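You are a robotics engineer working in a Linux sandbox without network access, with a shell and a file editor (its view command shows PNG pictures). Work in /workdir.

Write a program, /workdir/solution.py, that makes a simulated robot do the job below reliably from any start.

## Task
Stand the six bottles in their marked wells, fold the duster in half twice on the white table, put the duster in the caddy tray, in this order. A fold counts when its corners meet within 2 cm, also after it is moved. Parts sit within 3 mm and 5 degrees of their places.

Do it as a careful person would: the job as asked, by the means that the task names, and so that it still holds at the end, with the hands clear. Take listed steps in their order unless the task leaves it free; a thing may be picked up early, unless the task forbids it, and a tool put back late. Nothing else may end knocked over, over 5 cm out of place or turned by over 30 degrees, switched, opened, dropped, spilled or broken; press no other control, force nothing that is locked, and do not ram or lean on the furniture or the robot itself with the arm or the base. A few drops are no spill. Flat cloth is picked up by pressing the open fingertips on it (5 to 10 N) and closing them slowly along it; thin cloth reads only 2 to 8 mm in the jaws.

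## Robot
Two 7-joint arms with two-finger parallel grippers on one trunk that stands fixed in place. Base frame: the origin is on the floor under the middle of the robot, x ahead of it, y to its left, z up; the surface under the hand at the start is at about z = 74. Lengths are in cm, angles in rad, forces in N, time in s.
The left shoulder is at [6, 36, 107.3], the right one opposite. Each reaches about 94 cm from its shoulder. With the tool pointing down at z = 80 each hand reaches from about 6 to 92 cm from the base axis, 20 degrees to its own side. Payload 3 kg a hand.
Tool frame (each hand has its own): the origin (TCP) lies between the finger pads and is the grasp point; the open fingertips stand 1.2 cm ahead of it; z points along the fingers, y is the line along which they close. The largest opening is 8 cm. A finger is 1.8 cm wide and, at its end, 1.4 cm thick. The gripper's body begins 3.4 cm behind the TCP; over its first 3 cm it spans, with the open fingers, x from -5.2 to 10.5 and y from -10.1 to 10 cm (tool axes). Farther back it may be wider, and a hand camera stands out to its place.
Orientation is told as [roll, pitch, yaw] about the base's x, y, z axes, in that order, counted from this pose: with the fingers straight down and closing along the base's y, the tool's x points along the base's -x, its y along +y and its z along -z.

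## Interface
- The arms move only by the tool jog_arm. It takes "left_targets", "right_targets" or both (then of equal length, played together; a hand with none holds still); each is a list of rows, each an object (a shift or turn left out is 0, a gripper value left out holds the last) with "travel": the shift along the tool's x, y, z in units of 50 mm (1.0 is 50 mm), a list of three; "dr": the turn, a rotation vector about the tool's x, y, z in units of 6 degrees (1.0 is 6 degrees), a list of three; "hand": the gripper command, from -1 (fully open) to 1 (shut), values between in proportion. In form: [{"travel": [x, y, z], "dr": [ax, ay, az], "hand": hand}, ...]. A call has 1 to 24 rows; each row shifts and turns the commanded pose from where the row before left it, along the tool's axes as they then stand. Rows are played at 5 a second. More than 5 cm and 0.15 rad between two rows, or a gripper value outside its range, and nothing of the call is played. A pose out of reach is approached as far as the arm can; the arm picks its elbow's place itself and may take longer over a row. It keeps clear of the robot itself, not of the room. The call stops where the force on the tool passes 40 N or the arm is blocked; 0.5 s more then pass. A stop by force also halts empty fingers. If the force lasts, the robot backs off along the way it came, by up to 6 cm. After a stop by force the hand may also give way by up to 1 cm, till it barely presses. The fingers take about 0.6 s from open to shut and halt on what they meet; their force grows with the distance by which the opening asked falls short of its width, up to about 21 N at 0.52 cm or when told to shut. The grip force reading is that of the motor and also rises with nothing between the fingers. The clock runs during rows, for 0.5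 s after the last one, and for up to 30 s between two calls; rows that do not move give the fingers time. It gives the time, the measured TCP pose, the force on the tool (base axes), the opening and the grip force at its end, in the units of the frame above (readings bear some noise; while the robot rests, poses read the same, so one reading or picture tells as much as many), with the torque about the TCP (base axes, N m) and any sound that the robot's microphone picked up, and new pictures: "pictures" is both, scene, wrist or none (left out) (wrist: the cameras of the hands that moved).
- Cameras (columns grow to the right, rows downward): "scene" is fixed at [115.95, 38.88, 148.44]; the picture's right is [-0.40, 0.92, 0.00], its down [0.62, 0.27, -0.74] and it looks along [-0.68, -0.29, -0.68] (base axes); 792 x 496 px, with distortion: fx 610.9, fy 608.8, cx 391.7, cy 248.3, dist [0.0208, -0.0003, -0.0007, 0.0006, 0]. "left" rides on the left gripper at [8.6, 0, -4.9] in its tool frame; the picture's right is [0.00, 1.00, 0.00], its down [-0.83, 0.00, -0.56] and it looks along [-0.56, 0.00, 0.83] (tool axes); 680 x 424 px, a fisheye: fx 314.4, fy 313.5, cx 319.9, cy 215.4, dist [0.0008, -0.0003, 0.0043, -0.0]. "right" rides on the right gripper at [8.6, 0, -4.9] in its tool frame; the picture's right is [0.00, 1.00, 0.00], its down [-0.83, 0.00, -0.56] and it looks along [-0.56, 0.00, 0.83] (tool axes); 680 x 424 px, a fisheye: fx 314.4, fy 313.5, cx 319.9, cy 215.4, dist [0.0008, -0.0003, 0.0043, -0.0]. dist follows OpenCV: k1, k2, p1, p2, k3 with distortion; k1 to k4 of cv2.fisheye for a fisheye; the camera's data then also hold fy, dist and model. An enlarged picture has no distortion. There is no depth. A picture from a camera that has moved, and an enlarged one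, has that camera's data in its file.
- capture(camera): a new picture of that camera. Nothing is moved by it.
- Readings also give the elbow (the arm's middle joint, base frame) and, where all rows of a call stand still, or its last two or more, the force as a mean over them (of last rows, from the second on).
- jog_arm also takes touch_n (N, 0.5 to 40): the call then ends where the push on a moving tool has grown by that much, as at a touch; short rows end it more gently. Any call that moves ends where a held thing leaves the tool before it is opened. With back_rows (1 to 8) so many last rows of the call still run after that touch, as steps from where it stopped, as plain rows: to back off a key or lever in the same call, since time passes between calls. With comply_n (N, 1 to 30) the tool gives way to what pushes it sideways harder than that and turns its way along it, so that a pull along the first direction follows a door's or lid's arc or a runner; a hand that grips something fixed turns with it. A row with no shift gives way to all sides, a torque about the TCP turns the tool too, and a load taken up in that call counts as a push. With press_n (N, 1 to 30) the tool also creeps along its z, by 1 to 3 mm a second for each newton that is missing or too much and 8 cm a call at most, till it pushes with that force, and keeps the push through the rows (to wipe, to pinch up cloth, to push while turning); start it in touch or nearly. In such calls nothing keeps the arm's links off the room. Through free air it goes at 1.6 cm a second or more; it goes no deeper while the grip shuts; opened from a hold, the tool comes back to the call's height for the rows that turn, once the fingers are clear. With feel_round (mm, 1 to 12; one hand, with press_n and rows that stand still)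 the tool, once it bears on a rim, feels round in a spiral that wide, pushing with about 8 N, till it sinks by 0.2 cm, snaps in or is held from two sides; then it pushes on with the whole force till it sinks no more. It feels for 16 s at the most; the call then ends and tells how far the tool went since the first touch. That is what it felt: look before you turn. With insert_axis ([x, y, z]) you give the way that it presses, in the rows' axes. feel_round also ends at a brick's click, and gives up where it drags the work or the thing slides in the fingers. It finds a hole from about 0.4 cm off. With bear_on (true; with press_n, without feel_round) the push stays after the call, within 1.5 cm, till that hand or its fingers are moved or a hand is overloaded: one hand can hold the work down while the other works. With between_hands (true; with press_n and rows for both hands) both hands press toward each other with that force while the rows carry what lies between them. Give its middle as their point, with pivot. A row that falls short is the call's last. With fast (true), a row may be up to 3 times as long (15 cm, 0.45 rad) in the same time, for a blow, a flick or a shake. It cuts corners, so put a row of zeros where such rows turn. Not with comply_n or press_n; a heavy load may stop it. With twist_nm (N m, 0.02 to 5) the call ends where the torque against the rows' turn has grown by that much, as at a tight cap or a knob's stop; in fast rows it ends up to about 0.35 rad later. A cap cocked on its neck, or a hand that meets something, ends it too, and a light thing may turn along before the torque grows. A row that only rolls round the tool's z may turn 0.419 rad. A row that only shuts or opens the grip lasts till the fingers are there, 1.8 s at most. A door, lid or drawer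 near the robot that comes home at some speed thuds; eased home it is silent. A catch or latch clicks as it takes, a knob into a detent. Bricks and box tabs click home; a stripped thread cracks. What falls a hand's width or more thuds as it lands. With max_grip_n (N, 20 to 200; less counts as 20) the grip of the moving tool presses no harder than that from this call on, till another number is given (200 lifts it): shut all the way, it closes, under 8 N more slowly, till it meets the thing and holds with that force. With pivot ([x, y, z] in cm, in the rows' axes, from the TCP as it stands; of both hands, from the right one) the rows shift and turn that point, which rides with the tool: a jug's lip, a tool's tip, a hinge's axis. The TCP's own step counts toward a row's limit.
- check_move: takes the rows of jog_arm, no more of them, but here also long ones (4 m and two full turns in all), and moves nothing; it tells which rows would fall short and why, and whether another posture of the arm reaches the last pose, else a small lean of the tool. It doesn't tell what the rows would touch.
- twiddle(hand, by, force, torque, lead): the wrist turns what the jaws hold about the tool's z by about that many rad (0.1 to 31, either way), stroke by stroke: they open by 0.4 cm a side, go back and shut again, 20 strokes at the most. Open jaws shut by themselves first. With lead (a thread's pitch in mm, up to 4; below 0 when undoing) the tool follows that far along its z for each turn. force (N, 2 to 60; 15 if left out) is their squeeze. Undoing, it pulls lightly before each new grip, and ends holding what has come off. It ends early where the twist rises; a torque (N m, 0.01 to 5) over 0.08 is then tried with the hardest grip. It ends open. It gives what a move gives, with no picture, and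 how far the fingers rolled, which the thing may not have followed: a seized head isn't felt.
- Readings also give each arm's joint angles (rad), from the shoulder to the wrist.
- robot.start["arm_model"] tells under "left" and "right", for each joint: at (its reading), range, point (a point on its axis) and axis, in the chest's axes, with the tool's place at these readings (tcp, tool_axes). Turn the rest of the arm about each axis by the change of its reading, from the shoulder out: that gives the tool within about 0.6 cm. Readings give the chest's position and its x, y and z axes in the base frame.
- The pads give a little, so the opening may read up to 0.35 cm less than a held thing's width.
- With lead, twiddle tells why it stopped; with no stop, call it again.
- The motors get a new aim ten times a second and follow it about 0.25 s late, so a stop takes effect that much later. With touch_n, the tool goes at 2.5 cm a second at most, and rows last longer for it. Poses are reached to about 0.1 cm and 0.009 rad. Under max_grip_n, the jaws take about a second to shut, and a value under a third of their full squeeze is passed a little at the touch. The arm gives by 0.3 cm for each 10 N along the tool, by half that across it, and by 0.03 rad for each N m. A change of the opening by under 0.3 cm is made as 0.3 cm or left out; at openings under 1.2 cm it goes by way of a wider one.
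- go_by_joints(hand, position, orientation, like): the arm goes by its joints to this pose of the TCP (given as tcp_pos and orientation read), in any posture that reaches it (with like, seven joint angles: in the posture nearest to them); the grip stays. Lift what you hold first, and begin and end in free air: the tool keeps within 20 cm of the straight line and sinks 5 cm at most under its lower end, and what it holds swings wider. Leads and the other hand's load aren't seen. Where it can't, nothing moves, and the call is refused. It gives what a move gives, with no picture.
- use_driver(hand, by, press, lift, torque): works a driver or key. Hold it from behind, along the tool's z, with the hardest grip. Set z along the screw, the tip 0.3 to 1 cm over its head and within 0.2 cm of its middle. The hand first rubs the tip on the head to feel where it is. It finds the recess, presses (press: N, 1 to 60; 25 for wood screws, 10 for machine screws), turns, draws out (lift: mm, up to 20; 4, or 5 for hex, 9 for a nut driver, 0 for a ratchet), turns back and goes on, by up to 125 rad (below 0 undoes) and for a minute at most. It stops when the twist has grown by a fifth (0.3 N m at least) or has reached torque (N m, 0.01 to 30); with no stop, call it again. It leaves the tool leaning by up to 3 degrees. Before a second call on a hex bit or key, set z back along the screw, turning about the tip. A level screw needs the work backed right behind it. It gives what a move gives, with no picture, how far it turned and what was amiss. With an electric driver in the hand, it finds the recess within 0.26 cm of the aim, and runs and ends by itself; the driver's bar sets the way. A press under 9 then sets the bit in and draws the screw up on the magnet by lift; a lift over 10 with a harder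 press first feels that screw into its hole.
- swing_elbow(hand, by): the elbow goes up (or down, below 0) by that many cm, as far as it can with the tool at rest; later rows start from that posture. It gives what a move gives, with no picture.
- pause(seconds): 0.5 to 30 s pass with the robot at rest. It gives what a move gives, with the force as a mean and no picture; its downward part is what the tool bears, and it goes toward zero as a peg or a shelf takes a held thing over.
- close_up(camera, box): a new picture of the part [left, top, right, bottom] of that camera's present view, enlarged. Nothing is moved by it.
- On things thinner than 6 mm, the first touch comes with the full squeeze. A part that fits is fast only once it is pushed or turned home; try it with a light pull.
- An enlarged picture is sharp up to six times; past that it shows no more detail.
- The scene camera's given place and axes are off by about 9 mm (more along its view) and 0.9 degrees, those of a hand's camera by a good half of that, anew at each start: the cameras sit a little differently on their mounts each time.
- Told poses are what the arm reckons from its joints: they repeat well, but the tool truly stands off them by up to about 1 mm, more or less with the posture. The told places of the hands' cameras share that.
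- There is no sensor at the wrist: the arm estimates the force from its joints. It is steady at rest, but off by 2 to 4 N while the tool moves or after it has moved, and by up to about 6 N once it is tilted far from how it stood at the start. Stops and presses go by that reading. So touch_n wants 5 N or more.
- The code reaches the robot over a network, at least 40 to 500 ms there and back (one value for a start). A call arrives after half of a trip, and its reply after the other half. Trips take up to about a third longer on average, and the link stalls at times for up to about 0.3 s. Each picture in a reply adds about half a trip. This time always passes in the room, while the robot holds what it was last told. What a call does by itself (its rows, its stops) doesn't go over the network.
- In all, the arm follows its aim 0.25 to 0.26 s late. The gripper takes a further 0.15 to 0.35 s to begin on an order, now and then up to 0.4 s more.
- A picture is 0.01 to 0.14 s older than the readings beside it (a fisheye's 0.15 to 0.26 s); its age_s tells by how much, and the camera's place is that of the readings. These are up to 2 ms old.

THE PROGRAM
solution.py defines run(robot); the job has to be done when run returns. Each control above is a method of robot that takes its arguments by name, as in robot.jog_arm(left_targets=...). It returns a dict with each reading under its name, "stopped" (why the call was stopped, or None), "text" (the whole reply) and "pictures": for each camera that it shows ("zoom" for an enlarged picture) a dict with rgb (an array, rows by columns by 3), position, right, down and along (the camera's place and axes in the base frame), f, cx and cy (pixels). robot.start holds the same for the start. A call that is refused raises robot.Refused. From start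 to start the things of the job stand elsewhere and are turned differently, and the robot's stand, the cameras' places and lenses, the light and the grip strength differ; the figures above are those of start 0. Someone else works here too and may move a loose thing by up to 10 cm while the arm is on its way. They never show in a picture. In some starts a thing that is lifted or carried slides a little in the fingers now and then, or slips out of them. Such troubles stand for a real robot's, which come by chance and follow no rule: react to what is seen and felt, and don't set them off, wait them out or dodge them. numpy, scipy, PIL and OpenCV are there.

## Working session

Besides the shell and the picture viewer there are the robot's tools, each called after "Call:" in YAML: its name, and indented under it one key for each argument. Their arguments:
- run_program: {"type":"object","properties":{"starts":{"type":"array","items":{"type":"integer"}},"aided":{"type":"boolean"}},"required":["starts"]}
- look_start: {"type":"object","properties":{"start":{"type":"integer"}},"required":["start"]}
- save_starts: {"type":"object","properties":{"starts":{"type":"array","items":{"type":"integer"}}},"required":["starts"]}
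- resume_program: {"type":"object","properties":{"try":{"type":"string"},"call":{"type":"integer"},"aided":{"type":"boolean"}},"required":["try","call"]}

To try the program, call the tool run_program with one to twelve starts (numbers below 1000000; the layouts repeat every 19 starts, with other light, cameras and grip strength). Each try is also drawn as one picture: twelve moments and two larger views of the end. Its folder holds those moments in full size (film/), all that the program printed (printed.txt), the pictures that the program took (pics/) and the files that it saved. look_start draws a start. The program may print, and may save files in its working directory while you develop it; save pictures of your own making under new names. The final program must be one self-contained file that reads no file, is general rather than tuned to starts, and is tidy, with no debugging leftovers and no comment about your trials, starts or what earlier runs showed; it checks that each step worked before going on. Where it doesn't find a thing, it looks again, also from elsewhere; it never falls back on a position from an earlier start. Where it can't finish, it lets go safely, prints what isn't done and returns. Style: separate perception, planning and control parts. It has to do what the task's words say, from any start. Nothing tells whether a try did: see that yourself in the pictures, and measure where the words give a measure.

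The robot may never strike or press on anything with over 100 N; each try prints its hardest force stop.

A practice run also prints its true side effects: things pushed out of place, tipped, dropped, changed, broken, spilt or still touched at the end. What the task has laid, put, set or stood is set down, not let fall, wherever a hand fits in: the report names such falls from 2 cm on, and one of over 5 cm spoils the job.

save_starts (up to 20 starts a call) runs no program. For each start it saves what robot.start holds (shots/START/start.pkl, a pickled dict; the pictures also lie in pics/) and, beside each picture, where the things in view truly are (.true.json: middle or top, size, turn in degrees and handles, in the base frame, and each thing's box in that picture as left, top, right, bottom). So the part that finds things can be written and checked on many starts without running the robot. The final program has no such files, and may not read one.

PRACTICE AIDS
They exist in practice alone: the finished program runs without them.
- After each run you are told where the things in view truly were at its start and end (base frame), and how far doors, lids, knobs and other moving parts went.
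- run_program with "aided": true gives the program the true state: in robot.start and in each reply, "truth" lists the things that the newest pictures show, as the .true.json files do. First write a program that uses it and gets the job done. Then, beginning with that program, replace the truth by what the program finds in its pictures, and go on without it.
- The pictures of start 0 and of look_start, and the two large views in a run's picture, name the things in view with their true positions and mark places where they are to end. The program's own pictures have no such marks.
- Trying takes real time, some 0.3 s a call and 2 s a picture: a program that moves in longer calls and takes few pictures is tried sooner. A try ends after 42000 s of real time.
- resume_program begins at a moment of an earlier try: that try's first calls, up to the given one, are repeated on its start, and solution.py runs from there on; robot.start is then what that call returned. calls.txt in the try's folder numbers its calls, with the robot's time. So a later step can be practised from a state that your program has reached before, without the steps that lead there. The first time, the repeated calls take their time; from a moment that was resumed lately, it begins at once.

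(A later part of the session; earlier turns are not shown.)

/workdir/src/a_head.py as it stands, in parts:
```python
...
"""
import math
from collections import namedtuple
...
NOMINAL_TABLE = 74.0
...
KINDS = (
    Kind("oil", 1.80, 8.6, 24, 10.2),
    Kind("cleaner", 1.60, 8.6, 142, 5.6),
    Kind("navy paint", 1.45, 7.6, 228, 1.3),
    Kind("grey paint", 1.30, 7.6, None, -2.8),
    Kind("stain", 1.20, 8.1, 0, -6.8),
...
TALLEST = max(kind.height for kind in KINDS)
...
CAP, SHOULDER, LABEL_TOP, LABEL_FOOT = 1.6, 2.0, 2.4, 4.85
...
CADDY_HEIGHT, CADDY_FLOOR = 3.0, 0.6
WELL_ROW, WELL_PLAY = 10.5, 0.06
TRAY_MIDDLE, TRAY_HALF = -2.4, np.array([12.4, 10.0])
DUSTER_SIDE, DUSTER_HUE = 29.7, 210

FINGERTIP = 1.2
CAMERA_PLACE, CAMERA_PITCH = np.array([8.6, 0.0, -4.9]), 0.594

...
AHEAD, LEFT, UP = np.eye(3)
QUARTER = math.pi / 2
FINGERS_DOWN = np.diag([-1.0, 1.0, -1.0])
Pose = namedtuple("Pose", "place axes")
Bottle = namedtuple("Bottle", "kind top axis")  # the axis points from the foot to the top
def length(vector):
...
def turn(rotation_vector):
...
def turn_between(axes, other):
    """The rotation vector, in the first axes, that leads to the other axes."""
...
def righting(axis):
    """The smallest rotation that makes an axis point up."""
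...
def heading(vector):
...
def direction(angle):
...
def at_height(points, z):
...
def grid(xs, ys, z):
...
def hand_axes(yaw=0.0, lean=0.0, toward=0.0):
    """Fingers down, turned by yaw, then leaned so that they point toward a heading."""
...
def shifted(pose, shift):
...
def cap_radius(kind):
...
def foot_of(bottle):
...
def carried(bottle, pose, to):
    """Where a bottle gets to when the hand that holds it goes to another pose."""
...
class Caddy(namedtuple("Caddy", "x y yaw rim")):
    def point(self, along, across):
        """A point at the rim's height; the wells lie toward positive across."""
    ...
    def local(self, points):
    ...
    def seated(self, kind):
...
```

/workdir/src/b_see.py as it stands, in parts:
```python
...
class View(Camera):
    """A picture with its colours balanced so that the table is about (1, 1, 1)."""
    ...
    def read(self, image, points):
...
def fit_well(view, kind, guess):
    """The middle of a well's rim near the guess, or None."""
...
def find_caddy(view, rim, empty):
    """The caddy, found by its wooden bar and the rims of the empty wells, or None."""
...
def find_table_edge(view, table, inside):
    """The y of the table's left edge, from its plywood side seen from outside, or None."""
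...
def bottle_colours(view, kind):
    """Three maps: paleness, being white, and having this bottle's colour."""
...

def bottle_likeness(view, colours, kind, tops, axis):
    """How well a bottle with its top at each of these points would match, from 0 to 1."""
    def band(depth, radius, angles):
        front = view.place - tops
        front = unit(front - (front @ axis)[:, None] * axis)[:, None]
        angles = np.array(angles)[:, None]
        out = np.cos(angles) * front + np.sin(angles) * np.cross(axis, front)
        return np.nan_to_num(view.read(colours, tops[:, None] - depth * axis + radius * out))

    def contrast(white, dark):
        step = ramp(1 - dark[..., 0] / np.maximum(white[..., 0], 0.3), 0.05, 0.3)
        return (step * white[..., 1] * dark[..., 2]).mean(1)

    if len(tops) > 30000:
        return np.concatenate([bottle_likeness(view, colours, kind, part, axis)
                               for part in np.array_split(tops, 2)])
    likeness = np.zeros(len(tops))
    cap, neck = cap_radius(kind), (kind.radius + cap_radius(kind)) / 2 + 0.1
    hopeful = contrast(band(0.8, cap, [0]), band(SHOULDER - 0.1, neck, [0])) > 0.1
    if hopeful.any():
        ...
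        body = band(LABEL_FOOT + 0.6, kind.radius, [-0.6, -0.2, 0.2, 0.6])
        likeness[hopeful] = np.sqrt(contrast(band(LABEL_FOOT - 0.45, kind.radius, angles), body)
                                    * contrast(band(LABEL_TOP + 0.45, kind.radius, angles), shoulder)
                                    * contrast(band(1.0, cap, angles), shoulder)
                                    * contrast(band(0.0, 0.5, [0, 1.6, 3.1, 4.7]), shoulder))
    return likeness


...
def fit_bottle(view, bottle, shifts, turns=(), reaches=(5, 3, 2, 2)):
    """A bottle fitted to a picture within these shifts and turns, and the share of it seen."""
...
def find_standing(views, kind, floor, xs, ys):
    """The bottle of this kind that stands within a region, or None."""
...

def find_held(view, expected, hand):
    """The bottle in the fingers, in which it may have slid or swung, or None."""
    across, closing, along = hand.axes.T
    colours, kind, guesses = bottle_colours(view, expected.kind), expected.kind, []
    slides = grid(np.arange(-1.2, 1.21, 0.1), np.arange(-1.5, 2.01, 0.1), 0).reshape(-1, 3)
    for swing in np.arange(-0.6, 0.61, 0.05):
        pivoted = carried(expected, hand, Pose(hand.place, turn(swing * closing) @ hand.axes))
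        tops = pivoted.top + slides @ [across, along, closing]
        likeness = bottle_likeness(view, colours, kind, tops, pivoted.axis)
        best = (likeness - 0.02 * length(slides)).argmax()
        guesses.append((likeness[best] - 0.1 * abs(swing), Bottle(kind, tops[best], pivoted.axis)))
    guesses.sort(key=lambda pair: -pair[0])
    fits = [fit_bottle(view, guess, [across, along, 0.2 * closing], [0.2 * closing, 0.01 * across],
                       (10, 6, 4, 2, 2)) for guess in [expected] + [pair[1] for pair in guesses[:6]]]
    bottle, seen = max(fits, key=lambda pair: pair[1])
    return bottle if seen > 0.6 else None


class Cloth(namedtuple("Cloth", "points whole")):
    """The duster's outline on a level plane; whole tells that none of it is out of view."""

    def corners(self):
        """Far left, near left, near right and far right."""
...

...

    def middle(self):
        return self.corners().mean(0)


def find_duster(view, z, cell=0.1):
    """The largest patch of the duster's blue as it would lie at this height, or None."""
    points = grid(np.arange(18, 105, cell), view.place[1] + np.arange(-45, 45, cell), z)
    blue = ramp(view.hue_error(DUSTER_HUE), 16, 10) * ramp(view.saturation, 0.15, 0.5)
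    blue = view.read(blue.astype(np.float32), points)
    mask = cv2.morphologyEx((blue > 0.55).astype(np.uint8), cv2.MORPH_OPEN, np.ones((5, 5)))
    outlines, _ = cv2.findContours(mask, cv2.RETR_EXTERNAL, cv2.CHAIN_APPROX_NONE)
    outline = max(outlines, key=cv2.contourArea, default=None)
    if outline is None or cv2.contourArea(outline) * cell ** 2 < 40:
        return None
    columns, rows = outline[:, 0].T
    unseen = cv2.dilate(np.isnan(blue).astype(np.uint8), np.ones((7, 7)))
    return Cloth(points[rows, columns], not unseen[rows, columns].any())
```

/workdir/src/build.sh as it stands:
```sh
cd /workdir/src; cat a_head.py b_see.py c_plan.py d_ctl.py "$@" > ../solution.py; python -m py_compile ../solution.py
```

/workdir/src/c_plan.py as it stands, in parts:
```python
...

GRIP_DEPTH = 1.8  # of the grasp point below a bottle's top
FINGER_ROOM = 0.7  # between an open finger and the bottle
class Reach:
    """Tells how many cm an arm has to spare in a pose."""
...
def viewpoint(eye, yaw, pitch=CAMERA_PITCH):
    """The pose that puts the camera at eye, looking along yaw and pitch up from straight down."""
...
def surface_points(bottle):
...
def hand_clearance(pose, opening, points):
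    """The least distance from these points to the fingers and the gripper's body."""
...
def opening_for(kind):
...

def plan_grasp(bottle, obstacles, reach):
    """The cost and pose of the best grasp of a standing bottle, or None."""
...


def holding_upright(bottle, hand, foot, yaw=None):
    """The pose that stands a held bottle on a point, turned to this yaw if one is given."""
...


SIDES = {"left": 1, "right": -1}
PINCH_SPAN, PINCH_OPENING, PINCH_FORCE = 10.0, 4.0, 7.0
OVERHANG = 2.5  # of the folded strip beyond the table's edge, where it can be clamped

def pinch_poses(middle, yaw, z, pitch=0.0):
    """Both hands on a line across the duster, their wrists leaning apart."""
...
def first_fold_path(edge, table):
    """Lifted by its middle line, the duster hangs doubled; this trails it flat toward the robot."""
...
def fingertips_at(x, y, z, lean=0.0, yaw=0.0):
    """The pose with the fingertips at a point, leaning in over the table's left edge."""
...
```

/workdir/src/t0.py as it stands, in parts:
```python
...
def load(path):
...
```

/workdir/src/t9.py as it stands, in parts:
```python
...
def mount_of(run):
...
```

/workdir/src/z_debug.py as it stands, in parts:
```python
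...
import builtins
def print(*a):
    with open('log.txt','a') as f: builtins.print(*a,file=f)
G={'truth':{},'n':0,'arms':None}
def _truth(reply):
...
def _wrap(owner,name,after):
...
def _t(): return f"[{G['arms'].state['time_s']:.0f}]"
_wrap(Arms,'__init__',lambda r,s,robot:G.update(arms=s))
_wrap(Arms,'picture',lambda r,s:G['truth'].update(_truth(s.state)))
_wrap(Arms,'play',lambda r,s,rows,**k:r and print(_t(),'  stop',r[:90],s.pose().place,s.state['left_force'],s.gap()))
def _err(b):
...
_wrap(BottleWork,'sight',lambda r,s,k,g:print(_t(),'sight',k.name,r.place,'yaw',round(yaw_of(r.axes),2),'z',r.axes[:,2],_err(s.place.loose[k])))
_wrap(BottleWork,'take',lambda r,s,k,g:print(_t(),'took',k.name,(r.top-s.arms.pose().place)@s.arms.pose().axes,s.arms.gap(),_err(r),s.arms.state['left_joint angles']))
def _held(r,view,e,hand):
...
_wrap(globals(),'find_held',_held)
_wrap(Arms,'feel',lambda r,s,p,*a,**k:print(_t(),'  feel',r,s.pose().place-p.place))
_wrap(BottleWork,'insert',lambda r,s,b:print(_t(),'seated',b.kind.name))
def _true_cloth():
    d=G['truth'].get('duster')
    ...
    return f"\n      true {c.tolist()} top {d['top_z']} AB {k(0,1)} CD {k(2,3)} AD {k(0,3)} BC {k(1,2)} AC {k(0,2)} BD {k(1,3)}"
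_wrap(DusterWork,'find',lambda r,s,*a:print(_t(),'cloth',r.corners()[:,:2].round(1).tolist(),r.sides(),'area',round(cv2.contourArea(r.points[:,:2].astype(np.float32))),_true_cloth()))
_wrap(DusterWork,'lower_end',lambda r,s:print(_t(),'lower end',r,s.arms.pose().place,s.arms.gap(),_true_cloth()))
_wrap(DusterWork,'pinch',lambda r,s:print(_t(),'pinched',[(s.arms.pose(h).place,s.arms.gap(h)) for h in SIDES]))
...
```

View /workdir/tmp/a.png

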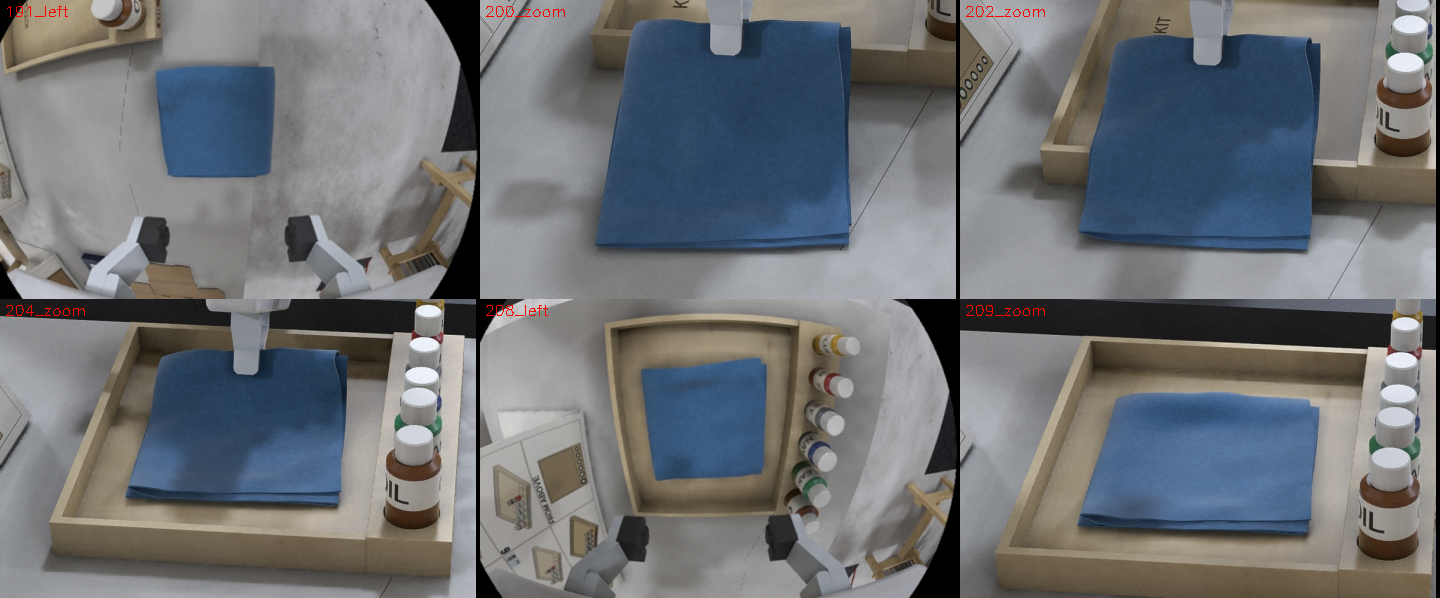

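```bash
cd /workdir/src; mkdir -p v1; cp a_head.py b_see.py c_plan.py d_ctl.py z_debug.py v1/; python - <<'E'
import re
def sub(f,a,b,n=1):
    s=open(f).read(); assert s.count(a)>=1,(f,a); open(f,'w').write(s.replace(a,b,n))
def between(f,a,b,new):
    s=open(f).read(); i=s.index(a); j=s.index(b,i) if b else len(s); open(f,'w').write(s[:i]+new+s[j:])
B='b_see.py'
sub(B,'def bottle_likeness(view, colours, kind, tops, axis):','def bottle_likeness(view, colours, kind, tops, axis, top_in_view=True):')
sub(B,'bottle_likeness(view, colours, kind, part, axis)','bottle_likeness(view, colours, kind, part, axis, top_in_view)')
sub(B,'''        likeness[hopeful] = np.sqrt(contrast(band(LABEL_FOOT - 0.45, kind.radius, angles), body)
                                    * contrast(band(LABEL_TOP + 0.45, kind.radius, angles), shoulder)
                                    * contrast(band(1.0, cap, angles), shoulder)
                                    * contrast(band(0.0, 0.5, [0, 1.6, 3.1, 4.7]), shoulder))
''','''        lid = contrast(band(0.0, 0.5, [0, 1.6, 3.1, 4.7]), shoulder) if top_in_view else 1
        likeness[hopeful] = np.sqrt(contrast(band(LABEL_FOOT - 0.45, kind.radius, angles), body)
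                                    * contrast(band(LABEL_TOP + 0.45, kind.radius, angles), shoulder)
                                    * contrast(band(1.0, cap, angles), shoulder) * lid)
''')
between(B,'def find_held(','class Cloth(','''def find_held(view, expected, hand):
    """The bottle in the fingers, in which it may have slid or swung, or None."""
    kind, closing, guesses = expected.kind, hand.axes[:, 1], []
    colours, across = bottle_colours(view, kind), np.cross(closing, expected.axis)
    slides = grid(np.arange(-1.0, 1.01, 0.1), np.arange(-1.2, 3.5, 0.1), 0).reshape(-1, 3)
    for swing in np.arange(-0.6, 0.61, 0.05):
        _, top, axis = carried(expected, hand, Pose(hand.place, turn(swing * closing) @ hand.axes))
        tops = top + slides @ [across, -axis, closing]
        scores = (bottle_likeness(view, colours, kind, tops, axis, top_in_view=False)
                  - abs(slides) @ [0.3, 0.02, 0] - 0.1 * abs(swing))
        guesses.append((scores.max(), Bottle(kind, tops[scores.argmax()], axis)))
    guesses = [expected] + [guess for _, guess in sorted(guesses, key=lambda pair: -pair[0])[:5]]
    fits = [fit_bottle(view, guess, [0.04 * across, guess.axis, 0.2 * closing],
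                       [0.2 * closing, 0.05 * across], (10, 6, 4, 2, 2)) for guess in guesses]
    bottle, seen = max(fits, key=lambda pair: pair[1] + 0.1 * (pair is fits[0]))
    return bottle if seen > 0.6 else None


''')
sub(B,'''    def middle(self):
        return self.corners().mean(0)
''','''    def middle(self):
        return self.corners().mean(0)

    def is_rectangle(self, along_x, along_y, within):
        """Whether it lies flat with about these shares of the duster's side."""
        sides = self.sides()
        filled = cv2.contourArea(self.points[:, :2].astype(np.float32)) / np.sqrt(sides.prod())
        wanted = (DUSTER_SIDE - 0.7) * np.array([along_x, along_y] * 2)
        return abs(sides - wanted).max() < within and abs(filled - 1) < 0.12

    def end(self, hand):
        """The x of the middle, the y and the width of its left or right end, or None."""
        x, y = self.points[:, 0], SIDES[hand] * self.points[:, 1]
        flanks = x[abs(y.max() - y - 4.5) < 1.5]
        near, far = (np.median(flanks[side * (flanks - flanks.mean()) >= 0]) for side in (-1, 1))
        tip = y[(abs(x - (near + far) / 2) < 2.5) & (y > y.max() - 3)]
        if not len(tip) or abs(far - near - DUSTER_SIDE / 2) > 1.8:
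            return None
        return np.array([(near + far) / 2, SIDES[hand] * np.median(tip)])
''')
sub(B,'The x of the middle, the y and the width of its left or right end, or None.','The middle of the folded duster\'s left or right end, or None.')
sub('a_head.py','FINGERTIP = 1.2\n','SIDES = {"left": 1, "right": -1}\nFINGERTIP = 1.2\n')
C='c_plan.py'
sub(C,'SIDES = {"left": 1, "right": -1}\n','')
sub(C,"GRIP_DEPTH = 1.8  # of the grasp point below a bottle's top","GRIP_DEPTHS = (2.8, 2.45, 2.1)  # of the grasp point below a bottle's top; deeper is safer")
between(C,'def plan_grasp(','def holding_upright(','''def plan_grasp(bottle, caddy, obstacles, reach):
    """The cost and pose of the best grasp of a standing bottle, or None."""
    outward, opening, options = heading(bottle.top - reach.shoulder), opening_for(bottle.kind), []
    for depth in GRIP_DEPTHS:
        seat = Pose(caddy.seated(bottle.kind).top - depth * UP, hand_axes(caddy.yaw))
        seat_room = hand_clearance(seat, opening, obstacles)
        for lean in (0.0, 0.3, 0.45, 0.6, 0.75):
            yaws = [outward, outward - math.pi] if lean else np.radians(np.arange(-120, 61, 15))
            for yaw in yaws:
                pose = Pose(bottle.top - depth * UP, hand_axes(yaw, lean, outward))
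                spare, room = reach.spare(pose), min(seat_room, hand_clearance(pose, opening, obstacles))
                if spare > 0.3 and room > 0.2:
                    cost = (4 * max(0.55 - room, 0) + 0.3 * abs(yaw) + 4 * max(1.2 - spare, 0)
                            + 2 * (GRIP_DEPTHS[0] - depth) + (3 + 3 * lean if lean else 0))
                    options.append((cost, pose))
    return min(options, key=lambda option: option[0], default=None)


def free_spot(edge, table, obstacles):
    """A point near the table's left edge where a bottle can be stood and taken again."""
    spots = grid(np.arange(60, 79), [edge - 6], table)[:, 0]
    room = length(spots[:, None, :2] - obstacles[:, :2]).min(1, initial=13)
    return spots[(room - 0.05 * abs(spots[:, 0] - 70)).argmax()]


''')
sub(C,'OVERHANG = 2.5  # of the folded strip beyond the table\'s edge, where it can be clamped',
 'OVERHANG = 2.5  # of the folded duster beyond the table\'s edge, where it can be clamped\nCLAMP_ROOM = 0.45  # between the clamping fingertips and that edge')
s=open(C).read().rstrip('\n')+'''


def tray_path(caddy, table):
    """Trailed over the table and the rim, the hanging layers are combed flat before they land."""
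    return [fingertips_at(*caddy.point(ahead, TRAY_MIDDLE)[:2], table + height, lean, caddy.yaw + QUARTER)
            for ahead, height, lean in ((36, 17, 0), (33, 14, 0), (20, 7.5, 0.3), (8, 7, 0.3),
                                        (-2, 6, 0.3), (-4.5, 3.3, 0.3))]


'''
open(C,'w').write(s)
E
cat > d_ctl.py <<'E'
# ======================================================================================
# Control
# ======================================================================================

class Setback(Exception):
    """A step did not work; the caller may look again and repeat it."""


class OutOfReach(Setback):
    """A hand did not get to its pose."""


def yaw_of(axes):
    """The hand's yaw, within the range through which the left wrist can turn."""
    upright = righting(-axes[:, 2]) @ axes
    return (heading(-upright[:, 0]) + 4.1) % (2 * math.pi) - 4.1


class Arms:
    """Moves the hands through poses and keeps the newest readings."""

    REST = {"left": Pose(np.array([50.0, 34.0, 106.0]), FINGERS_DOWN),
            "right": Pose(np.array([48.0, -38.0, 112.0]), FINGERS_DOWN)}

    def __init__(self, robot):
        self.robot, self.state = robot, robot.start

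    def pose(self, hand="left"):
        axes = Rotation.from_euler("xyz", self.state[hand + "_orientation"]).as_matrix()
        return Pose(np.array(self.state[hand + "_tcp_pos"], float), axes @ FINGERS_DOWN)

    def gap(self, hand="left"):
        return self.state[hand + "_finger_gap"]

    def miss(self, pose, hand):
        now = self.pose(hand)
        return max(length(now.place - pose.place), 10 * length(turn_between(now.axes, pose.axes)))

    def play(self, rows, **options):
        """Play rows for each hand; returns why that was stopped, or None."""
        for first in range(0, max(map(len, rows.values())), 24):
            targets = {hand + "_targets": own[first:first + 24] for hand, own in rows.items()}
            try:
                self.state = self.robot.jog_arm(**targets, **options)
            except self.robot.Refused as refusal:
                raise Setback(f"a move was refused: {refusal}") from refusal
            if self.state["stopped"]:
                break
        return self.state["stopped"]

    def rows(self, paths, step, opening=None):
        """Rows that take the hands through their poses together, by step cm at most."""
        rows, now = {hand: [] for hand in paths}, {hand: self.pose(hand) for hand in paths}
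        grip = {} if opening is None else {"hand": 1 - opening / 4}
        for goals in zip(*paths.values()):
            legs = {hand: (goal.place - now[hand].place, turn_between(now[hand].axes, goal.axes))
                    for hand, goal in zip(paths, goals)}
            count = max(int(max(length(shift) / step, length(by) / 0.14)) + 1
                        for shift, by in legs.values())
            for hand, (shift, by) in legs.items():
                travel = shift @ now[hand].axes / count / 5
                rows[hand] += [{"travel": (travel @ turn(by * i / count)).tolist(),
                                "dr": (np.degrees(by) / count / 6).tolist(), **grip}
                               for i in range(count)]
            now = dict(zip(paths, goals))
        return rows

    def follow(self, paths, step=4.5, opening=None, within=0.5):
        """Take hands through poses and make sure that they arrive."""
        for _ in range(3):
            stopped = self.play(self.rows(paths, step, opening))
            if stopped and "left the tool" not in stopped:
                raise Setback("a move was stopped: " + stopped)
            if all(self.miss(path[-1], hand) < within for hand, path in paths.items()):
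                return
            if stopped:
                raise Setback("the hand lost what it held")
            paths = {hand: path[-1:] for hand, path in paths.items()}
        raise OutOfReach("a pose was out of reach")

    def move(self, *path, hand="left", **options):
        self.follow({hand: path}, **options)

    def feel(self, pose, step, force=6):
        """Move gently; tells whether something was touched."""
        return bool(self.play(self.rows({"left": [pose]}, step), touch_n=force))

    def grip(self, opening, hands=("left",)):
        self.play({hand: [{"hand": 1 - opening / 4}] for hand in hands})

    def rise(self, z, hand="left"):
        pose = self.pose(hand)
        if pose.place[2] < z - 0.3:
            self.move(Pose(at_height(pose.place, z), pose.axes), hand=hand, within=3)

    def travel(self, pose, z, **options):
        """Go to a pose, no lower than z on the way."""
        now = self.pose()
        path = [Pose(at_height(end.place, z), end.axes) for end in (now, pose) if end.place[2] < z - 0.1]
        first, last = yaw_of(now.axes), yaw_of(pose.axes)
        if abs(last - first) > 2.5:
            halfway = at_height((now.place + pose.place) / 2, max(z, now.place[2], pose.place[2]))
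            path.insert(int(now.place[2] < z - 0.1), Pose(halfway, hand_axes((first + last) / 2)))
        self.move(*path, pose, **options)

    def twisted(self, hand="left"):
        """Whether the upper arm has rolled into a posture from which it reaches less."""
        return abs(self.state[hand + "_joint angles"][2]) > 1.0

    def rest(self, hand="left"):
        """Put a hand high up on its own side, with its elbow above."""
        goal = self.REST[hand]
        self.rise(goal.place[2] - 3, hand)
        with contextlib.suppress(OutOfReach):
            self.move(goal, hand=hand, within=3)
        if self.twisted(hand) or self.miss(goal, hand) > 3:
            with contextlib.suppress(self.robot.Refused):
                self.state = self.robot.go_by_joints(
                    hand=hand, position=goal.place.tolist(), orientation=[0.0, 0.0, 0.0],
                    like=list(self.robot.start[hand + "_joint angles"]))

    def picture(self):
        self.play({"left": [{}] * 3}, pictures="wrist")
        return self.state["pictures"]["left"]


class Workplace:
    """What is known of the table and the things on it, and the looks that keep it fresh."""

    def __init__(self, arms):
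        self.arms, self.reach = arms, Reach(arms.state, "left")
        self.mount, self.table = np.zeros(6), NOMINAL_TABLE
        self.caddy = self.edge = None
        self.loose, self.seated = {}, set()

    @property
    def over_bottles(self):
        return self.table + CADDY_FLOOR + TALLEST + FINGERTIP + 2

    def unseated(self):
        return [kind for kind in KINDS if kind not in self.seated]

    def obstacles(self, but=None):
        bottles = [*self.loose.values(), *map(self.caddy.seated, self.seated)]
        return np.vstack([np.zeros((0, 3))] + [surface_points(b) for b in bottles if b.kind != but])

    def look(self, pose=None):
        """A view from where the hand is, or from about this pose."""
        if pose is not None:
            try:
                self.arms.travel(pose, self.over_bottles + 5, within=3)
            except OutOfReach:
                self.arms.rest()
                with contextlib.suppress(OutOfReach):
                    self.arms.travel(pose, self.over_bottles + 5, within=3)
        return View(self.arms.picture(), self.mount)

    def locate_caddy(self):
        rim = self.table + CADDY_HEIGHT
        for x, y in ((45, 32), (42, 15), (45, 45), (60, 25)):
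            view = self.look(viewpoint([x, y, rim + 38], -QUARTER, 0.45))
            caddy = find_caddy(view, rim, self.unseated())
            if caddy is not None:
                self.caddy = caddy._replace(rim=rim)
                return view
        raise Setback("the caddy was not found")

    def calibrate(self):
        for height in (21, 23, 20):
            pictures = [self.locate_caddy().picture]
            wells = self.caddy.point(0, WELL_ROW) + height * UP
            for eye, yaw, pitch in (((14, 0, 0), -math.pi, 0.6), ((0, 1, 0), -QUARTER, 0.1),
                                    ((0, 18, -4), -QUARTER, 1.0), ((-12, 0, 0), 0.0, 0.6)):
                pictures.append(self.look(viewpoint(wells + eye, yaw, pitch)).picture)
            result = calibrate(pictures, self.caddy)
            if result is not None:
                self.mount, self.caddy = result
                self.table = self.caddy.rim - CADDY_HEIGHT
                return
        raise Setback("the views of the wells do not agree")

    def survey(self):
        """Look along the table's left side for its edge and for the loose bottles."""
        side = self.caddy.point(0, WELL_ROW)[1] + 24 if self.edge is None else self.edge + 10
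        xs, ys, views = np.arange(18, 102, 0.2), np.arange(side - 55, side - 5, 0.2), []
        for away, yaw, places in ((0, -QUARTER, (38, 57, 75)), (-22, 0.0, (25, 50))):
            views += [self.look(viewpoint([x, side + away, self.table + 28], yaw)) for x in places]
            edges = [find_table_edge(view, self.table, side - 20) for view in views[:3]]
            edges = [edge for edge in edges if edge is not None]
            self.edge = float(np.median(edges)) if edges else self.edge
            found = {kind: find_standing(views, kind, self.table, xs, ys) for kind in self.unseated()}
            self.loose = {kind: bottle for kind, bottle in found.items() if bottle is not None}
            if len(self.loose) == len(found):
                break
        if self.edge is None:
            raise Setback("the table's edge was not found")

    def check_wells(self):
        """Count as seated only those bottles that are seen standing in their wells."""
        confirmed = set()
        for ahead in (0, -8, 8):
            eye = self.caddy.point(ahead, WELL_ROW + 18) + 19 * UP
            view = self.look(viewpoint(eye, self.caddy.yaw - QUARTER, 0.8))
            for kind in KINDS:
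                wanted = self.caddy.seated(kind)
                bottle, seen = fit_bottle(view, wanted, [AHEAD, LEFT])
                if seen > 0.55 and length(bottle.top - wanted.top) < 0.7:
                    confirmed.add(kind)
            if confirmed >= self.seated:
                break
        self.seated &= confirmed


class BottleWork:
    """Stands the bottles in their wells, one after the other, with the left hand."""

    def __init__(self, arms, place):
        self.arms, self.place = arms, place
        self.bottle = self.hand = None  # the held bottle as last seen, and the hand's pose then

    def choose(self):
        """The loose bottle that is best taken next, and its grasp."""
        place, options = self.place, []
        for kind, bottle in place.loose.items():
            grasp = plan_grasp(bottle, place.caddy, place.obstacles(but=kind), place.reach)
            if grasp is not None:
                options.append((grasp[0] + 1.5 * kind.height + 0.01 * bottle.top[0], kind, grasp[1]))
        if not options:
            raise Setback("no bottle that can be grasped was found")
        return min(options, key=lambda option: option[0])[1:]

    def sight(self, kind, grasp):
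        """Look at a bottle and its neighbours from just above; returns the corrected grasp."""
        arms, place = self.arms, self.place
        hover = shifted(grasp, -7.2 * grasp.axes[:, 2])
        arms.travel(hover, place.over_bottles + 10 * length(grasp.axes[:2, 2]), opening=opening_for(kind))
        view, before = place.look(), place.loose[kind].top
        xs, ys = (np.arange(-12, 12, 0.15) + middle for middle in before[:2])
        bottle = find_standing([view], kind, place.table, xs[70:90], ys[70:90])
        if bottle is None:
            raise Setback(f"the {kind.name} bottle is no longer where it was")
        place.loose[kind] = bottle
        for other in set(place.loose) - {kind}:
            neighbour = find_standing([view], other, place.table, xs, ys)
            if neighbour is not None and other.hue is not None:
                place.loose[other] = neighbour
        grasp = shifted(grasp, bottle.top - before)
        if hand_clearance(grasp, opening_for(kind), place.obstacles(but=kind)) < 0.1:
            raise Setback(f"something is in the way of the {kind.name} bottle")
        return grasp

    def holds(self, kind):
        """Whether the fingers are shut on the bottle's body or cap."""
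        return 2 * cap_radius(kind) - 0.5 < self.arms.gap() < 2 * kind.radius + 0.1

    def take(self, kind, grasp):
        """Grasp a standing bottle and see how it then stands in the fingers."""
        arms, place = self.arms, self.place
        arms.move(shifted(grasp, -5 * grasp.axes[:, 2]))
        if arms.feel(grasp, 0.5, force=8):
            raise Setback(f"the hand met something on its way to the {kind.name} bottle")
        arms.grip(0)
        if not self.holds(kind):
            raise Setback(f"the fingers missed the {kind.name} bottle")
        self.bottle, self.hand = place.loose.pop(kind), arms.pose()
        bottle, seen = fit_bottle(place.look(), self.bottle, [AHEAD, LEFT],
                                  [0.05 * AHEAD, 0.05 * LEFT], (10, 5, 2, 2))
        if seen > 0.5:
            self.bottle = bottle

    def holding(self, foot, yaw=None):
        return holding_upright(self.bottle, self.hand, foot, yaw)

    def carry(self, foot, yaw=None):
        """Carry the bottle to above a point, high enough to clear the others if it slides."""
        pose = self.holding(at_height(foot, self.place.over_bottles), yaw)
        self.arms.travel(pose, pose.place[2])

    def inspect(self):
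        """See how the bottle now sits in the fingers; returns the view."""
        view, hand, kind = self.place.look(), self.arms.pose(), self.bottle.kind
        bottle = find_held(view, carried(self.bottle, self.hand, hand), hand)
        if bottle is None or not self.holds(kind):
            raise Setback(f"the {kind.name} bottle is not properly in the fingers")
        self.bottle, self.hand = bottle, hand
        return view

    def let_go(self):
        pose = self.arms.pose()
        self.arms.grip(opening_for(self.bottle.kind))
        self.bottle = None
        self.arms.move(shifted(pose, -7.2 * pose.axes[:, 2]), step=3)

    def stand_aside(self):
        """Stand the held bottle on a free spot, where an upright hand can take it anew."""
        arms, place, kind = self.arms, self.place, self.bottle.kind
        spot = free_spot(place.edge, place.table, place.obstacles())
        self.carry(spot)
        arms.move(self.holding(spot + 3.5 * UP), step=3)
        with contextlib.suppress(Setback):
            self.inspect()
        if not arms.feel(self.holding(spot + 0.6 * UP), 0.5):
            arms.feel(self.holding(spot - 1.5 * UP), 0.15)
        self.let_go()
        place.loose[kind] = Bottle(kind, spot + kind.height * UP, UP)

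    def lower_into_well(self, rim, search):
        """Lower the bottle till it stands in the well, trying a little aside if it meets the rim."""
        arms, depth = self.arms, CADDY_HEIGHT - CADDY_FLOOR
        for aside in (0 * UP, AHEAD, -AHEAD, LEFT, -LEFT):
            aim = shifted(rim, search * aside)
            arms.move(shifted(aim, 1.0 * UP), step=2)
            touched = any(arms.feel(shifted(aim, height * UP), 0.2) for height in (0.6, 0.3, -depth - 0.7))
            sunk = aim.place[2] - arms.pose().place[2]
            if touched and sunk > depth - 0.8:
                return self.holds(self.bottle.kind)
            if abs(sunk) > 0.4:
                break
        return False

    def insert(self):
        """Carry the held bottle to its well and stand it there."""
        arms, place, kind = self.arms, self.place, self.bottle.kind
        for attempt in range(4):
            yaw, well = place.caddy.yaw, place.caddy.well(kind)
            self.carry(well + 5.5 * direction(yaw), yaw)
            well = fit_well(self.inspect(), kind, well)
            if well is None:
                place.locate_caddy()
                continue
            seat = self.holding(at_height(well, place.table + CADDY_FLOOR), yaw)
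            if hand_clearance(seat, opening_for(kind), place.obstacles()) < 0.05:
                raise Setback(f"the {kind.name} bottle has shifted too much in the fingers")
            self.carry(well, yaw)
            if self.lower_into_well(self.holding(well, yaw), 0.12 + 0.05 * attempt):
                place.seated.add(kind)
                return self.let_go()
        raise Setback(f"the {kind.name} bottle does not go into its well")

    def recover(self):
        """Set down what is still held and take the hand away."""
        if self.bottle is not None and self.holds(self.bottle.kind):
            self.stand_aside()
        self.bottle = None
        self.arms.grip(max(self.arms.gap(), 4))
        self.arms.rest()

    def attempt(self):
        arms, place = self.arms, self.place
        place.survey()
        for _ in range(3 * len(KINDS)):
            if arms.twisted():
                arms.rest()
            if not place.unseated():
                break
            kind, grasp = self.choose()
            self.take(kind, self.sight(kind, grasp))
            if grasp.axes[2, 2] > -0.99:
                self.stand_aside()
            else:
                self.insert()
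        place.check_wells()
        if place.unseated():
            raise Setback("not all bottles are seen in their wells")


class DusterWork:
    """Folds the duster twice and lays it in the tray, going by how it is seen to lie."""

    def __init__(self, arms, place):
        self.arms, self.place = arms, place
        self.near, self.folds = None, 0

    def find(self, near, height, z=0.2):
        """Look down on the duster, from elsewhere too if need be."""
        place = self.place
        for aside in ((0, 0), (0, 0), (-10, 8), (10, 8), (-25, 0)):
            eye = at_height(near[:2] + np.array(aside), place.table + height) - 0.35 * height * AHEAD
            cloth = find_duster(place.look(viewpoint(eye, 0.0, 0.45)), place.table + z)
            if cloth is not None:
                near, aimed = cloth.middle(), near[:2] + np.array(aside)
                if cloth.whole and length(near[:2] - aimed) < 8:
                    return cloth
        raise Setback("the duster was not found")

    def holds(self, hand):
        return 0.08 < self.arms.gap(hand) < 2

    def check_hold(self, hands=("left",)):
        if not all(map(self.holds, hands)):
            raise Setback("the duster is not in the fingers")

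    def both(self, *path, **options):
        self.arms.follow({hand: [poses[hand] for poses in path] for hand in SIDES}, **options)

    def pinch(self):
        """Press the open fingertips on the cloth and close them slowly along it."""
        arms = self.arms
        for _ in range(4):
            arms.play({hand: [{}] * 4 for hand in SIDES}, press_n=PINCH_FORCE)
            if min(arms.state[hand + "_force"][2] for hand in SIDES) > PINCH_FORCE - 3:
                break
        for _ in range(4):
            count = max(2, round(1.5 * max(map(arms.gap, SIDES))))
            gaps = {hand: np.r_[np.linspace(arms.gap(hand), 0, count + 1)[1:], 0, 0] for hand in SIDES}
            rows = {hand: [{"hand": 1 - gap / 4} for gap in gaps[hand]] for hand in SIDES}
            if not arms.play(rows, press_n=PINCH_FORCE):
                break
        self.check_hold(SIDES)

    def fold_first(self, cloth):
        """Pinch the middle line with both hands, lift it and lay the duster down doubled."""
        arms, table = self.arms, self.place.table
        far_left, near_left, near_right, far_right = cloth.corners()
        middle = cloth.middle()
        yaw = heading(far_left + near_left - near_right - far_right) - QUARTER
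        for hand, pose in pinch_poses(middle, yaw, table + 33).items():
            arms.move(pose, hand=hand, opening=PINCH_OPENING)
        self.both(pinch_poses(middle, yaw, table + 10))
        again = find_duster(self.place.look(), table + 0.2)
        if again is None or length(again.corners()[:2] - [far_left, near_left]).max() > 1.5:
            raise Setback("the duster is no longer where it was")
        self.both(pinch_poses(middle, yaw, table + 2))
        self.pinch()
        path = first_fold_path(self.place.edge, table)
        self.both(pinch_poses(middle, yaw, table + 17), path[0], step=2)
        self.check_hold(SIDES)
        self.both(*path[1:], step=1.5)
        self.check_hold(SIDES)
        arms.grip(PINCH_OPENING, SIDES)
        self.both({hand: shifted(pose, 14 * UP) for hand, pose in path[-1].items()}, step=2.5)
        arms.rest("right")

    def clamp(self, cloth):
        """Close the fingers, one above and one below, on what overhangs the table's edge."""
        arms, table, edge = self.arms, self.place.table, self.place.edge
        end = cloth.end("left")
        if end is None or not 1 < end[1] - edge < 5:
            raise Setback("the duster does not overhang the table's edge as it should")
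        x, y = end[0], max(end[1] - 2.2, edge + CLAMP_ROOM)
        arms.travel(fingertips_at(x, edge + 8, table + 14, 0.8), table + 14, opening=7)
        arms.move(fingertips_at(x, edge + 6, table + 0.1, 1.3))
        arms.move(fingertips_at(x, y, table + 0.1, 1.3), step=1.5)
        arms.grip(0)
        self.check_hold()
        return x, y

    def let_go(self, away):
        """Open the fingers while drawing them off the cloth's end."""
        pose = self.arms.pose()
        travel = (pose.axes.T @ (1.5 * away + 0.5 * UP) / 4 / 5).tolist()
        self.arms.play({"left": [{"travel": travel, "hand": 1 - gap / 4} for gap in (1.5, 3, 4.5, 6)]})
        self.arms.move(shifted(pose, 3 * away + 6 * UP), shifted(pose, 3 * away + 13 * UP), step=3, within=2)

    def lower_end(self, expected):
        """The middle of the strip's end that lies on the table while the other end is held."""
        self.check_hold()
        cloth = find_duster(self.place.look(), self.place.table + 0.2)
        end = None if cloth is None else cloth.end("right")
        return expected if end is None or length(end - expected) > 3 else end

    def fold_second(self, cloth):
        """Clamp the strip's left end, draw it out and lay it over onto the right end."""
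        arms, table, edge = self.arms, self.place.table, self.place.edge
        lower = cloth.end("right")
        if lower is None:
            raise Setback("the strip's right end was not seen")
        x, y = self.clamp(cloth)
        in_fingers = DUSTER_SIDE - (y - lower[1])
        wanted, drawn = edge + OVERHANG - DUSTER_SIDE / 2, edge + 6.5
        arms.move(fingertips_at(x, y + 1.3, table + 3, 1.1), fingertips_at(x, edge + 4, table + 9, 0.4),
                  fingertips_at(x, drawn, table + 13), step=2)
        lower = self.lower_end(np.array([lower[0], drawn + in_fingers - 22.5]))
        for _ in range(2):
            short = wanted - lower[1]
            if short < 0.25:
                break
            drawn += short
            arms.move(fingertips_at(x, drawn, table + 13), step=1)
            lower = self.lower_end(lower + [0, short])
        over, y = lower[0], lower[1] + in_fingers + 0.7
        arms.move(fingertips_at(x, edge + 1, table + 13.3), fingertips_at(over, edge - 3.5, table + 10),
                  fingertips_at(over, y + 1.5, table + 5.5), fingertips_at(over, y, table + 2.5), step=1.7)
        self.check_hold()
        self.let_go(-LEFT)

    def put_in_tray(self, cloth):
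        """Clamp the second crease, which overhangs, and trail the duster into the tray."""
        arms, place = self.arms, self.place
        table, edge = place.table, place.edge
        x, _ = self.clamp(cloth)
        path = tray_path(place.caddy, table)
        arms.move(fingertips_at(x, edge + 0.5, table + 4, 1.1), fingertips_at(x, edge, table + 11, 0.4),
                  fingertips_at(x, edge - 2, table + 17), step=2.5)
        self.check_hold()
        arms.move(path[0], step=2.5)
        self.check_hold()
        arms.move(*path[1:], step=1.7, within=1)
        self.check_hold()
        self.let_go(-direction(place.caddy.yaw))

    def recover(self):
        """Lay down what is still held and take the hands away."""
        arms, place = self.arms, self.place
        poses = {hand: arms.pose(hand) for hand in SIDES if self.holds(hand)}
        lifted = {hand: pose for hand, pose in poses.items() if pose.place[2] > place.table + 5}
        if lifted:
            middle = np.mean([pose.place for pose in lifted.values()], 0)
            arms.follow({hand: [shifted(pose, [x, place.edge - 22, place.table + height] - middle)
                                for x, height in ((74, 22), (66, 5))]
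                         for hand, pose in lifted.items()}, step=2, within=2)
        arms.grip(5, SIDES)
        arms.rest("right")
        arms.rest("left")

    def attempt(self):
        place = self.place
        cloth = self.find([70, place.edge - 28], 36)
        if cloth.is_rectangle(1, 1, 2.5):
            self.folds = 0
            self.fold_first(cloth)
            cloth = self.find([64, place.edge - 11], 32)
        if cloth.is_rectangle(0.5, 1, 2.5):
            self.folds = 1
            self.fold_second(cloth)
            cloth = self.find([64, place.edge - 4], 26)
        if not cloth.is_rectangle(0.5, 0.5, 2.0):
            raise Setback("the duster lies neither flat nor neatly folded")
        self.folds = 2
        if not self.in_tray(cloth):
            self.put_in_tray(cloth)
            cloth = self.find(place.caddy.point(0, TRAY_MIDDLE), 26, CADDY_FLOOR + 0.4)
        if not (self.in_tray(cloth) and cloth.is_rectangle(0.5, 0.5, 2.0)):
            raise Setback("the duster does not lie folded in the tray")

    def in_tray(self, cloth):
        return (abs(self.place.caddy.local(cloth.corners()) - [0, TRAY_MIDDLE]) < TRAY_HALF).all()


def persist(work, attempts):
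    """Attempt a piece of work till it succeeds, making things safe after each setback."""
    for left in reversed(range(attempts)):
        try:
            return work.attempt()
        except Setback as setback:
            print("Setback:", setback)
            work.recover()
            if not left:
                raise


def run(robot):
    arms = Arms(robot)
    place = Workplace(arms)
    duster = DusterWork(arms, place)
    try:
        arms.rest("right")
        place.calibrate()
        persist(BottleWork(arms, place), 7)
        persist(duster, 4)
        arms.rest("left")
        print("Done: the bottles stand in their wells and the folded duster lies in the tray.")
    except Setback as setback:
        undone = [f"standing the {kind.name} bottle in its well" for kind in place.unseated()]
        undone += ["the first fold", "the second fold"][duster.folds:] + ["putting the duster in the tray"]
        print(f"Giving up, as {setback}. Not done: {', '.join(undone)}.")
E
sed -i 's/^import math$/import contextlib\nimport math/' a_head.py
python - <<'E'
s=open('z_debug.py').read()
s=s.replace("""_wrap(BottleWork,'take',lambda r,s,k,g:print(_t(),'took',k.name,(r.top-s.arms.pose().place)@s.arms.pose().axes,s.arms.gap(),_err(r),s.arms.state['left_joint angles']))""",
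"""_wrap(BottleWork,'take',lambda r,s,k,g:print(_t(),'took',k.name,(s.bottle.top-s.hand.place)@s.hand.axes,(foot_of(s.bottle)-s.hand.place)@s.hand.axes,s.arms.gap(),_err(s.bottle)))
_wrap(Arms,'rest',lambda r,s,h='left':print(_t(),'rest',h,s.pose(h).place,s.state[h+'_joint angles']))
_wrap(Workplace,'check_wells',lambda r,s:print(_t(),'wells',len(s.seated)))
_wrap(BottleWork,'stand_aside',lambda r,s:print(_t(),'stood aside'))
_wrap(BottleWork,'lower_into_well',lambda r,s,rim,search:print(_t(),'lowered',r,s.arms.pose().place-rim.place))
_si=Setback.__init__
def _sb(s,*a):
    Exception.__init__(s,*a); print(_t(),'SETBACK',a,[(G['arms'].pose(h).place,G['arms'].state[h+'_joint angles'],G['arms'].gap(h)) for h in SIDES])
Setback.__init__=_sb""")
s=s.replace("""_wrap(Arms,'feel',lambda r,s,p,*a,**k:print(_t(),'  feel',r,s.pose().place-p.place))""","""_wrap(Arms,'feel',lambda r,s,p,*a,**k:r and (s.pose().place-p.place)[2]>1.3 and print(_t(),'  HIT',s.pose().place-p.place))""")
s=s.replace("lambda r,s,rows,**k:r and print(","lambda r,s,rows,**k:r and 'as much as was asked' not in r and print(")
s=s.replace("_wrap(BottleWork,'insert',lambda r,s,b:print(_t(),'seated',b.kind.name))\n","")
s=s.replace("_wrap(DusterWork,'lower_end',lambda r,s:print(_t(),'lower end',r,","_wrap(DusterWork,'lower_end',lambda r,s,e:print(_t(),'lower end',r,e,")
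s=s.replace("r.sides(),'area'","r.sides(),r.end('left'),r.end('right'),'area'")
s=s.replace("def print(*a):\n","def print(*a):\n    if str(a[0]).startswith(('Done','Giving','Setback')): builtins.print(*a)\n")
s=s.replace("_wrap(Arms,'picture',lambda r,s:G['truth'].update(_truth(s.state)))","_wrap(Arms,'picture',lambda r,s:G['truth'].update(_truth(s.state)))")
open('z_debug.py','w').write(s)
E
sh build.sh z_debug.py; cat > t10.py <<'E'
from t9 import *
for st in (21,26,27,28,35,37):
    run=f'032_start{st}'; m=mount_of(run); fs=sorted(glob.glob(f'../runs/{run}/pics/*left.png'))[-8:]
    for f in fs:
        c=find_duster(View(load(f),m),74.2)
        if c is not None: print(st,f[-12:-9],c.end('left'),c.end('right'),[c.is_rectangle(*a) for a in ((1,1,2.5),(.5,1,2.5),(.5,.5,2.0))],c.sides())
E
python t10.py
```

```text
21 124 None None [np.False_, np.False_, np.False_] [27.71 18.02 24.03  3.24]
21 134 None None [np.True_, np.False_, np.False_] [28.83 29.24 29.42 29.01]
21 151 [64.25 19.34] [64.35 -8.76] [np.False_, np.True_, np.False_] [13.7  28.7  14.3  28.21]
21 158 [64.  18.4] [64.08  4.  ] [np.False_, np.False_, np.True_] [15.36 14.6  14.42 15.32]
21 160 [64.1  20.52] [64.15  6.12] [np.False_, np.False_, np.True_] [15.23 14.5  14.41 14.92]
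21 163 None [64.1   6.17] [np.False_, np.False_, np.False_] [27.5  13.9  30.49  1.43]
21 168 [64.15 19.97] [64.25  5.47] [np.False_, np.False_, np.True_] [14.32 14.22 14.43 14.13]
21 181 [39.1  -1.57] [ 39.1  -16.67] [np.False_, np.False_, np.True_] [14.93 15.41 15.   14.6 ]
26 126 [63.5  5.3] None [np.False_, np.False_, np.False_] [15.06 28.91 28.21 27.65]
26 137 None None [np.True_, np.False_, np.False_] [28.6  29.18 29.25 29.04]
26 153 [64.  24.2] [64.25 -3.9 ] [np.False_, np.True_, np.False_] [13.8  28.7  14.31 28.01]
26 159 [64.05 23.95] [64.2   9.25] [np.False_, np.False_, np.True_] [15.26 15.   14.24 15.22]
26 162 [63.95 25.85] [64.15 11.45] [np.False_, np.False_, np.True_] [15.33 14.81 14.36 14.51]
26 164 None [64.15 11.47] [np.False_, np.False_, np.False_] [37.8  14.01 39.77  0.4 ]
26 170 [64.05 24.76] [64.45 10.56] [np.False_, np.False_, np.True_] [14.23 14.26 14.27 13.76]
26 182 [39.    3.48] [ 39.25 -11.42] [np.False_, np.False_, np.True_] [14.8  15.62 14.39 14.1 ]
27 128 None None [np.False_, np.False_, np.False_] [34.38 24.01 28.01  4.42]
27 137 None None [np.True_, np.False_, np.False_] [28.62 29.02 29.12 29.01]
27 154 [64.   29.17] [64.3   1.17] [np.False_, np.True_, np.False_] [13.81 28.9  14.21 27.71]
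27 161 [63.75 27.88] [63.83 14.28] [np.False_, np.False_, np.True_] [15.11 14.8  14.36 13.91]
27 163 [63.68 30.02] [63.75 16.52] [np.False_, np.False_, np.True_] [15.11 14.7  14.36 13.81]
27 165 None [63.8  16.43] [np.False_, np.False_, np.False_] [27.62 14.01 29.84  0.4 ]
27 171 [63.75 29.79] [64.1  15.79] [np.False_, np.False_, np.True_] [13.91 14.35 14.16 13.47]
27 184 [39.85  8.16] [39.75 -6.64] [np.False_, np.False_, np.True_] [15.02 14.91 15.   14.51]
28 170 None None [np.False_, np.False_, np.False_] [24.26 26.61 23.01 12.1 ]
28 179 None None [np.True_, np.False_, np.False_] [28.7  29.41 29.12 28.92]
28 194 [63.8  28.95] [64.05  1.05] [np.False_, np.True_, np.False_] [13.72 29.1  14.21 27.91]
28 201 [63.9  28.38] [63.95 13.98] [np.False_, np.False_, np.True_] [15.24 14.2  14.35 14.11]
28 203 [63.9  30.13] [63.9  15.93] [np.False_, np.False_, np.True_] [15.22 14.2  14.44 13.92]
28 205 None [63.88 16.07] [np.False_, np.False_, np.False_] [24.86 14.2  37.2  13.59]
28 211 [63.8  29.85] [64.13 15.05] [np.False_, np.False_, np.True_] [14.44 14.75 14.26 14.53]
28 224 [39.8   8.38] [39.85 -6.72] [np.False_, np.False_, np.True_] [14.81 15.6  14.43 14.11]
35 141 None None [np.False_, np.False_, np.False_] [32.89 24.02 28.74  8.58]
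35 151 None None [np.True_, np.False_, np.False_] [28.84 29.24 29.33 29.2 ]
35 167 [64.1 24.8] [64.35 -4.  ] [np.False_, np.True_, np.False_] [13.55 30.2  14.41 28.41]
35 173 None [63.85  9.5 ] [np.False_, np.False_, np.False_] [17.31 14.1  40.47 23.07]
35 176 None [63.85 11.45] [np.False_, np.False_, np.False_] [16.99 14.3  40.63 23.48]
35 178 None None [np.False_, np.False_, np.False_] [36.8  13.3  38.52  0.4 ]
35 183 None None [np.False_, np.False_, np.False_] [15.6  13.1  14.6  12.56]
35 196 [36.95  4.65] [ 38.7  -12.75] [np.False_, np.False_, np.True_] [13.35 14.02 15.52 15.  ]
37 144 [62.58  9.94] None [np.False_, np.False_, np.False_] [15.59 28.67 28.29 26.84]
37 154 None None [np.True_, np.False_, np.False_] [28.79 29.28 29.21 29.15]
37 172 [64.35 29.6 ] [64.25  1.  ] [np.False_, np.True_, np.False_] [13.38 30.11 14.2  28.5 ]
37 179 [64.  28.7] [64.  14.1] [np.False_, np.False_, np.True_] [14.85 14.4  14.43 14.6 ]
37 181 [64.05 30.53] [64.05 16.13] [np.False_, np.False_, np.True_] [15.31 14.4  14.43 13.92]
37 183 None [64.05 16.11] [np.False_, np.False_, np.False_] [22.9  13.7  32.37  9.48]
37 189 [63.95 29.79] [63.85 15.49] [np.False_, np.False_, np.True_] [14.2 13.9 14.3 14.1]
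37 201 [40.13  6.76] [38.63 -8.34] [np.False_, np.False_, np.True_] [14.3  14.74 15.72 14.28]
```

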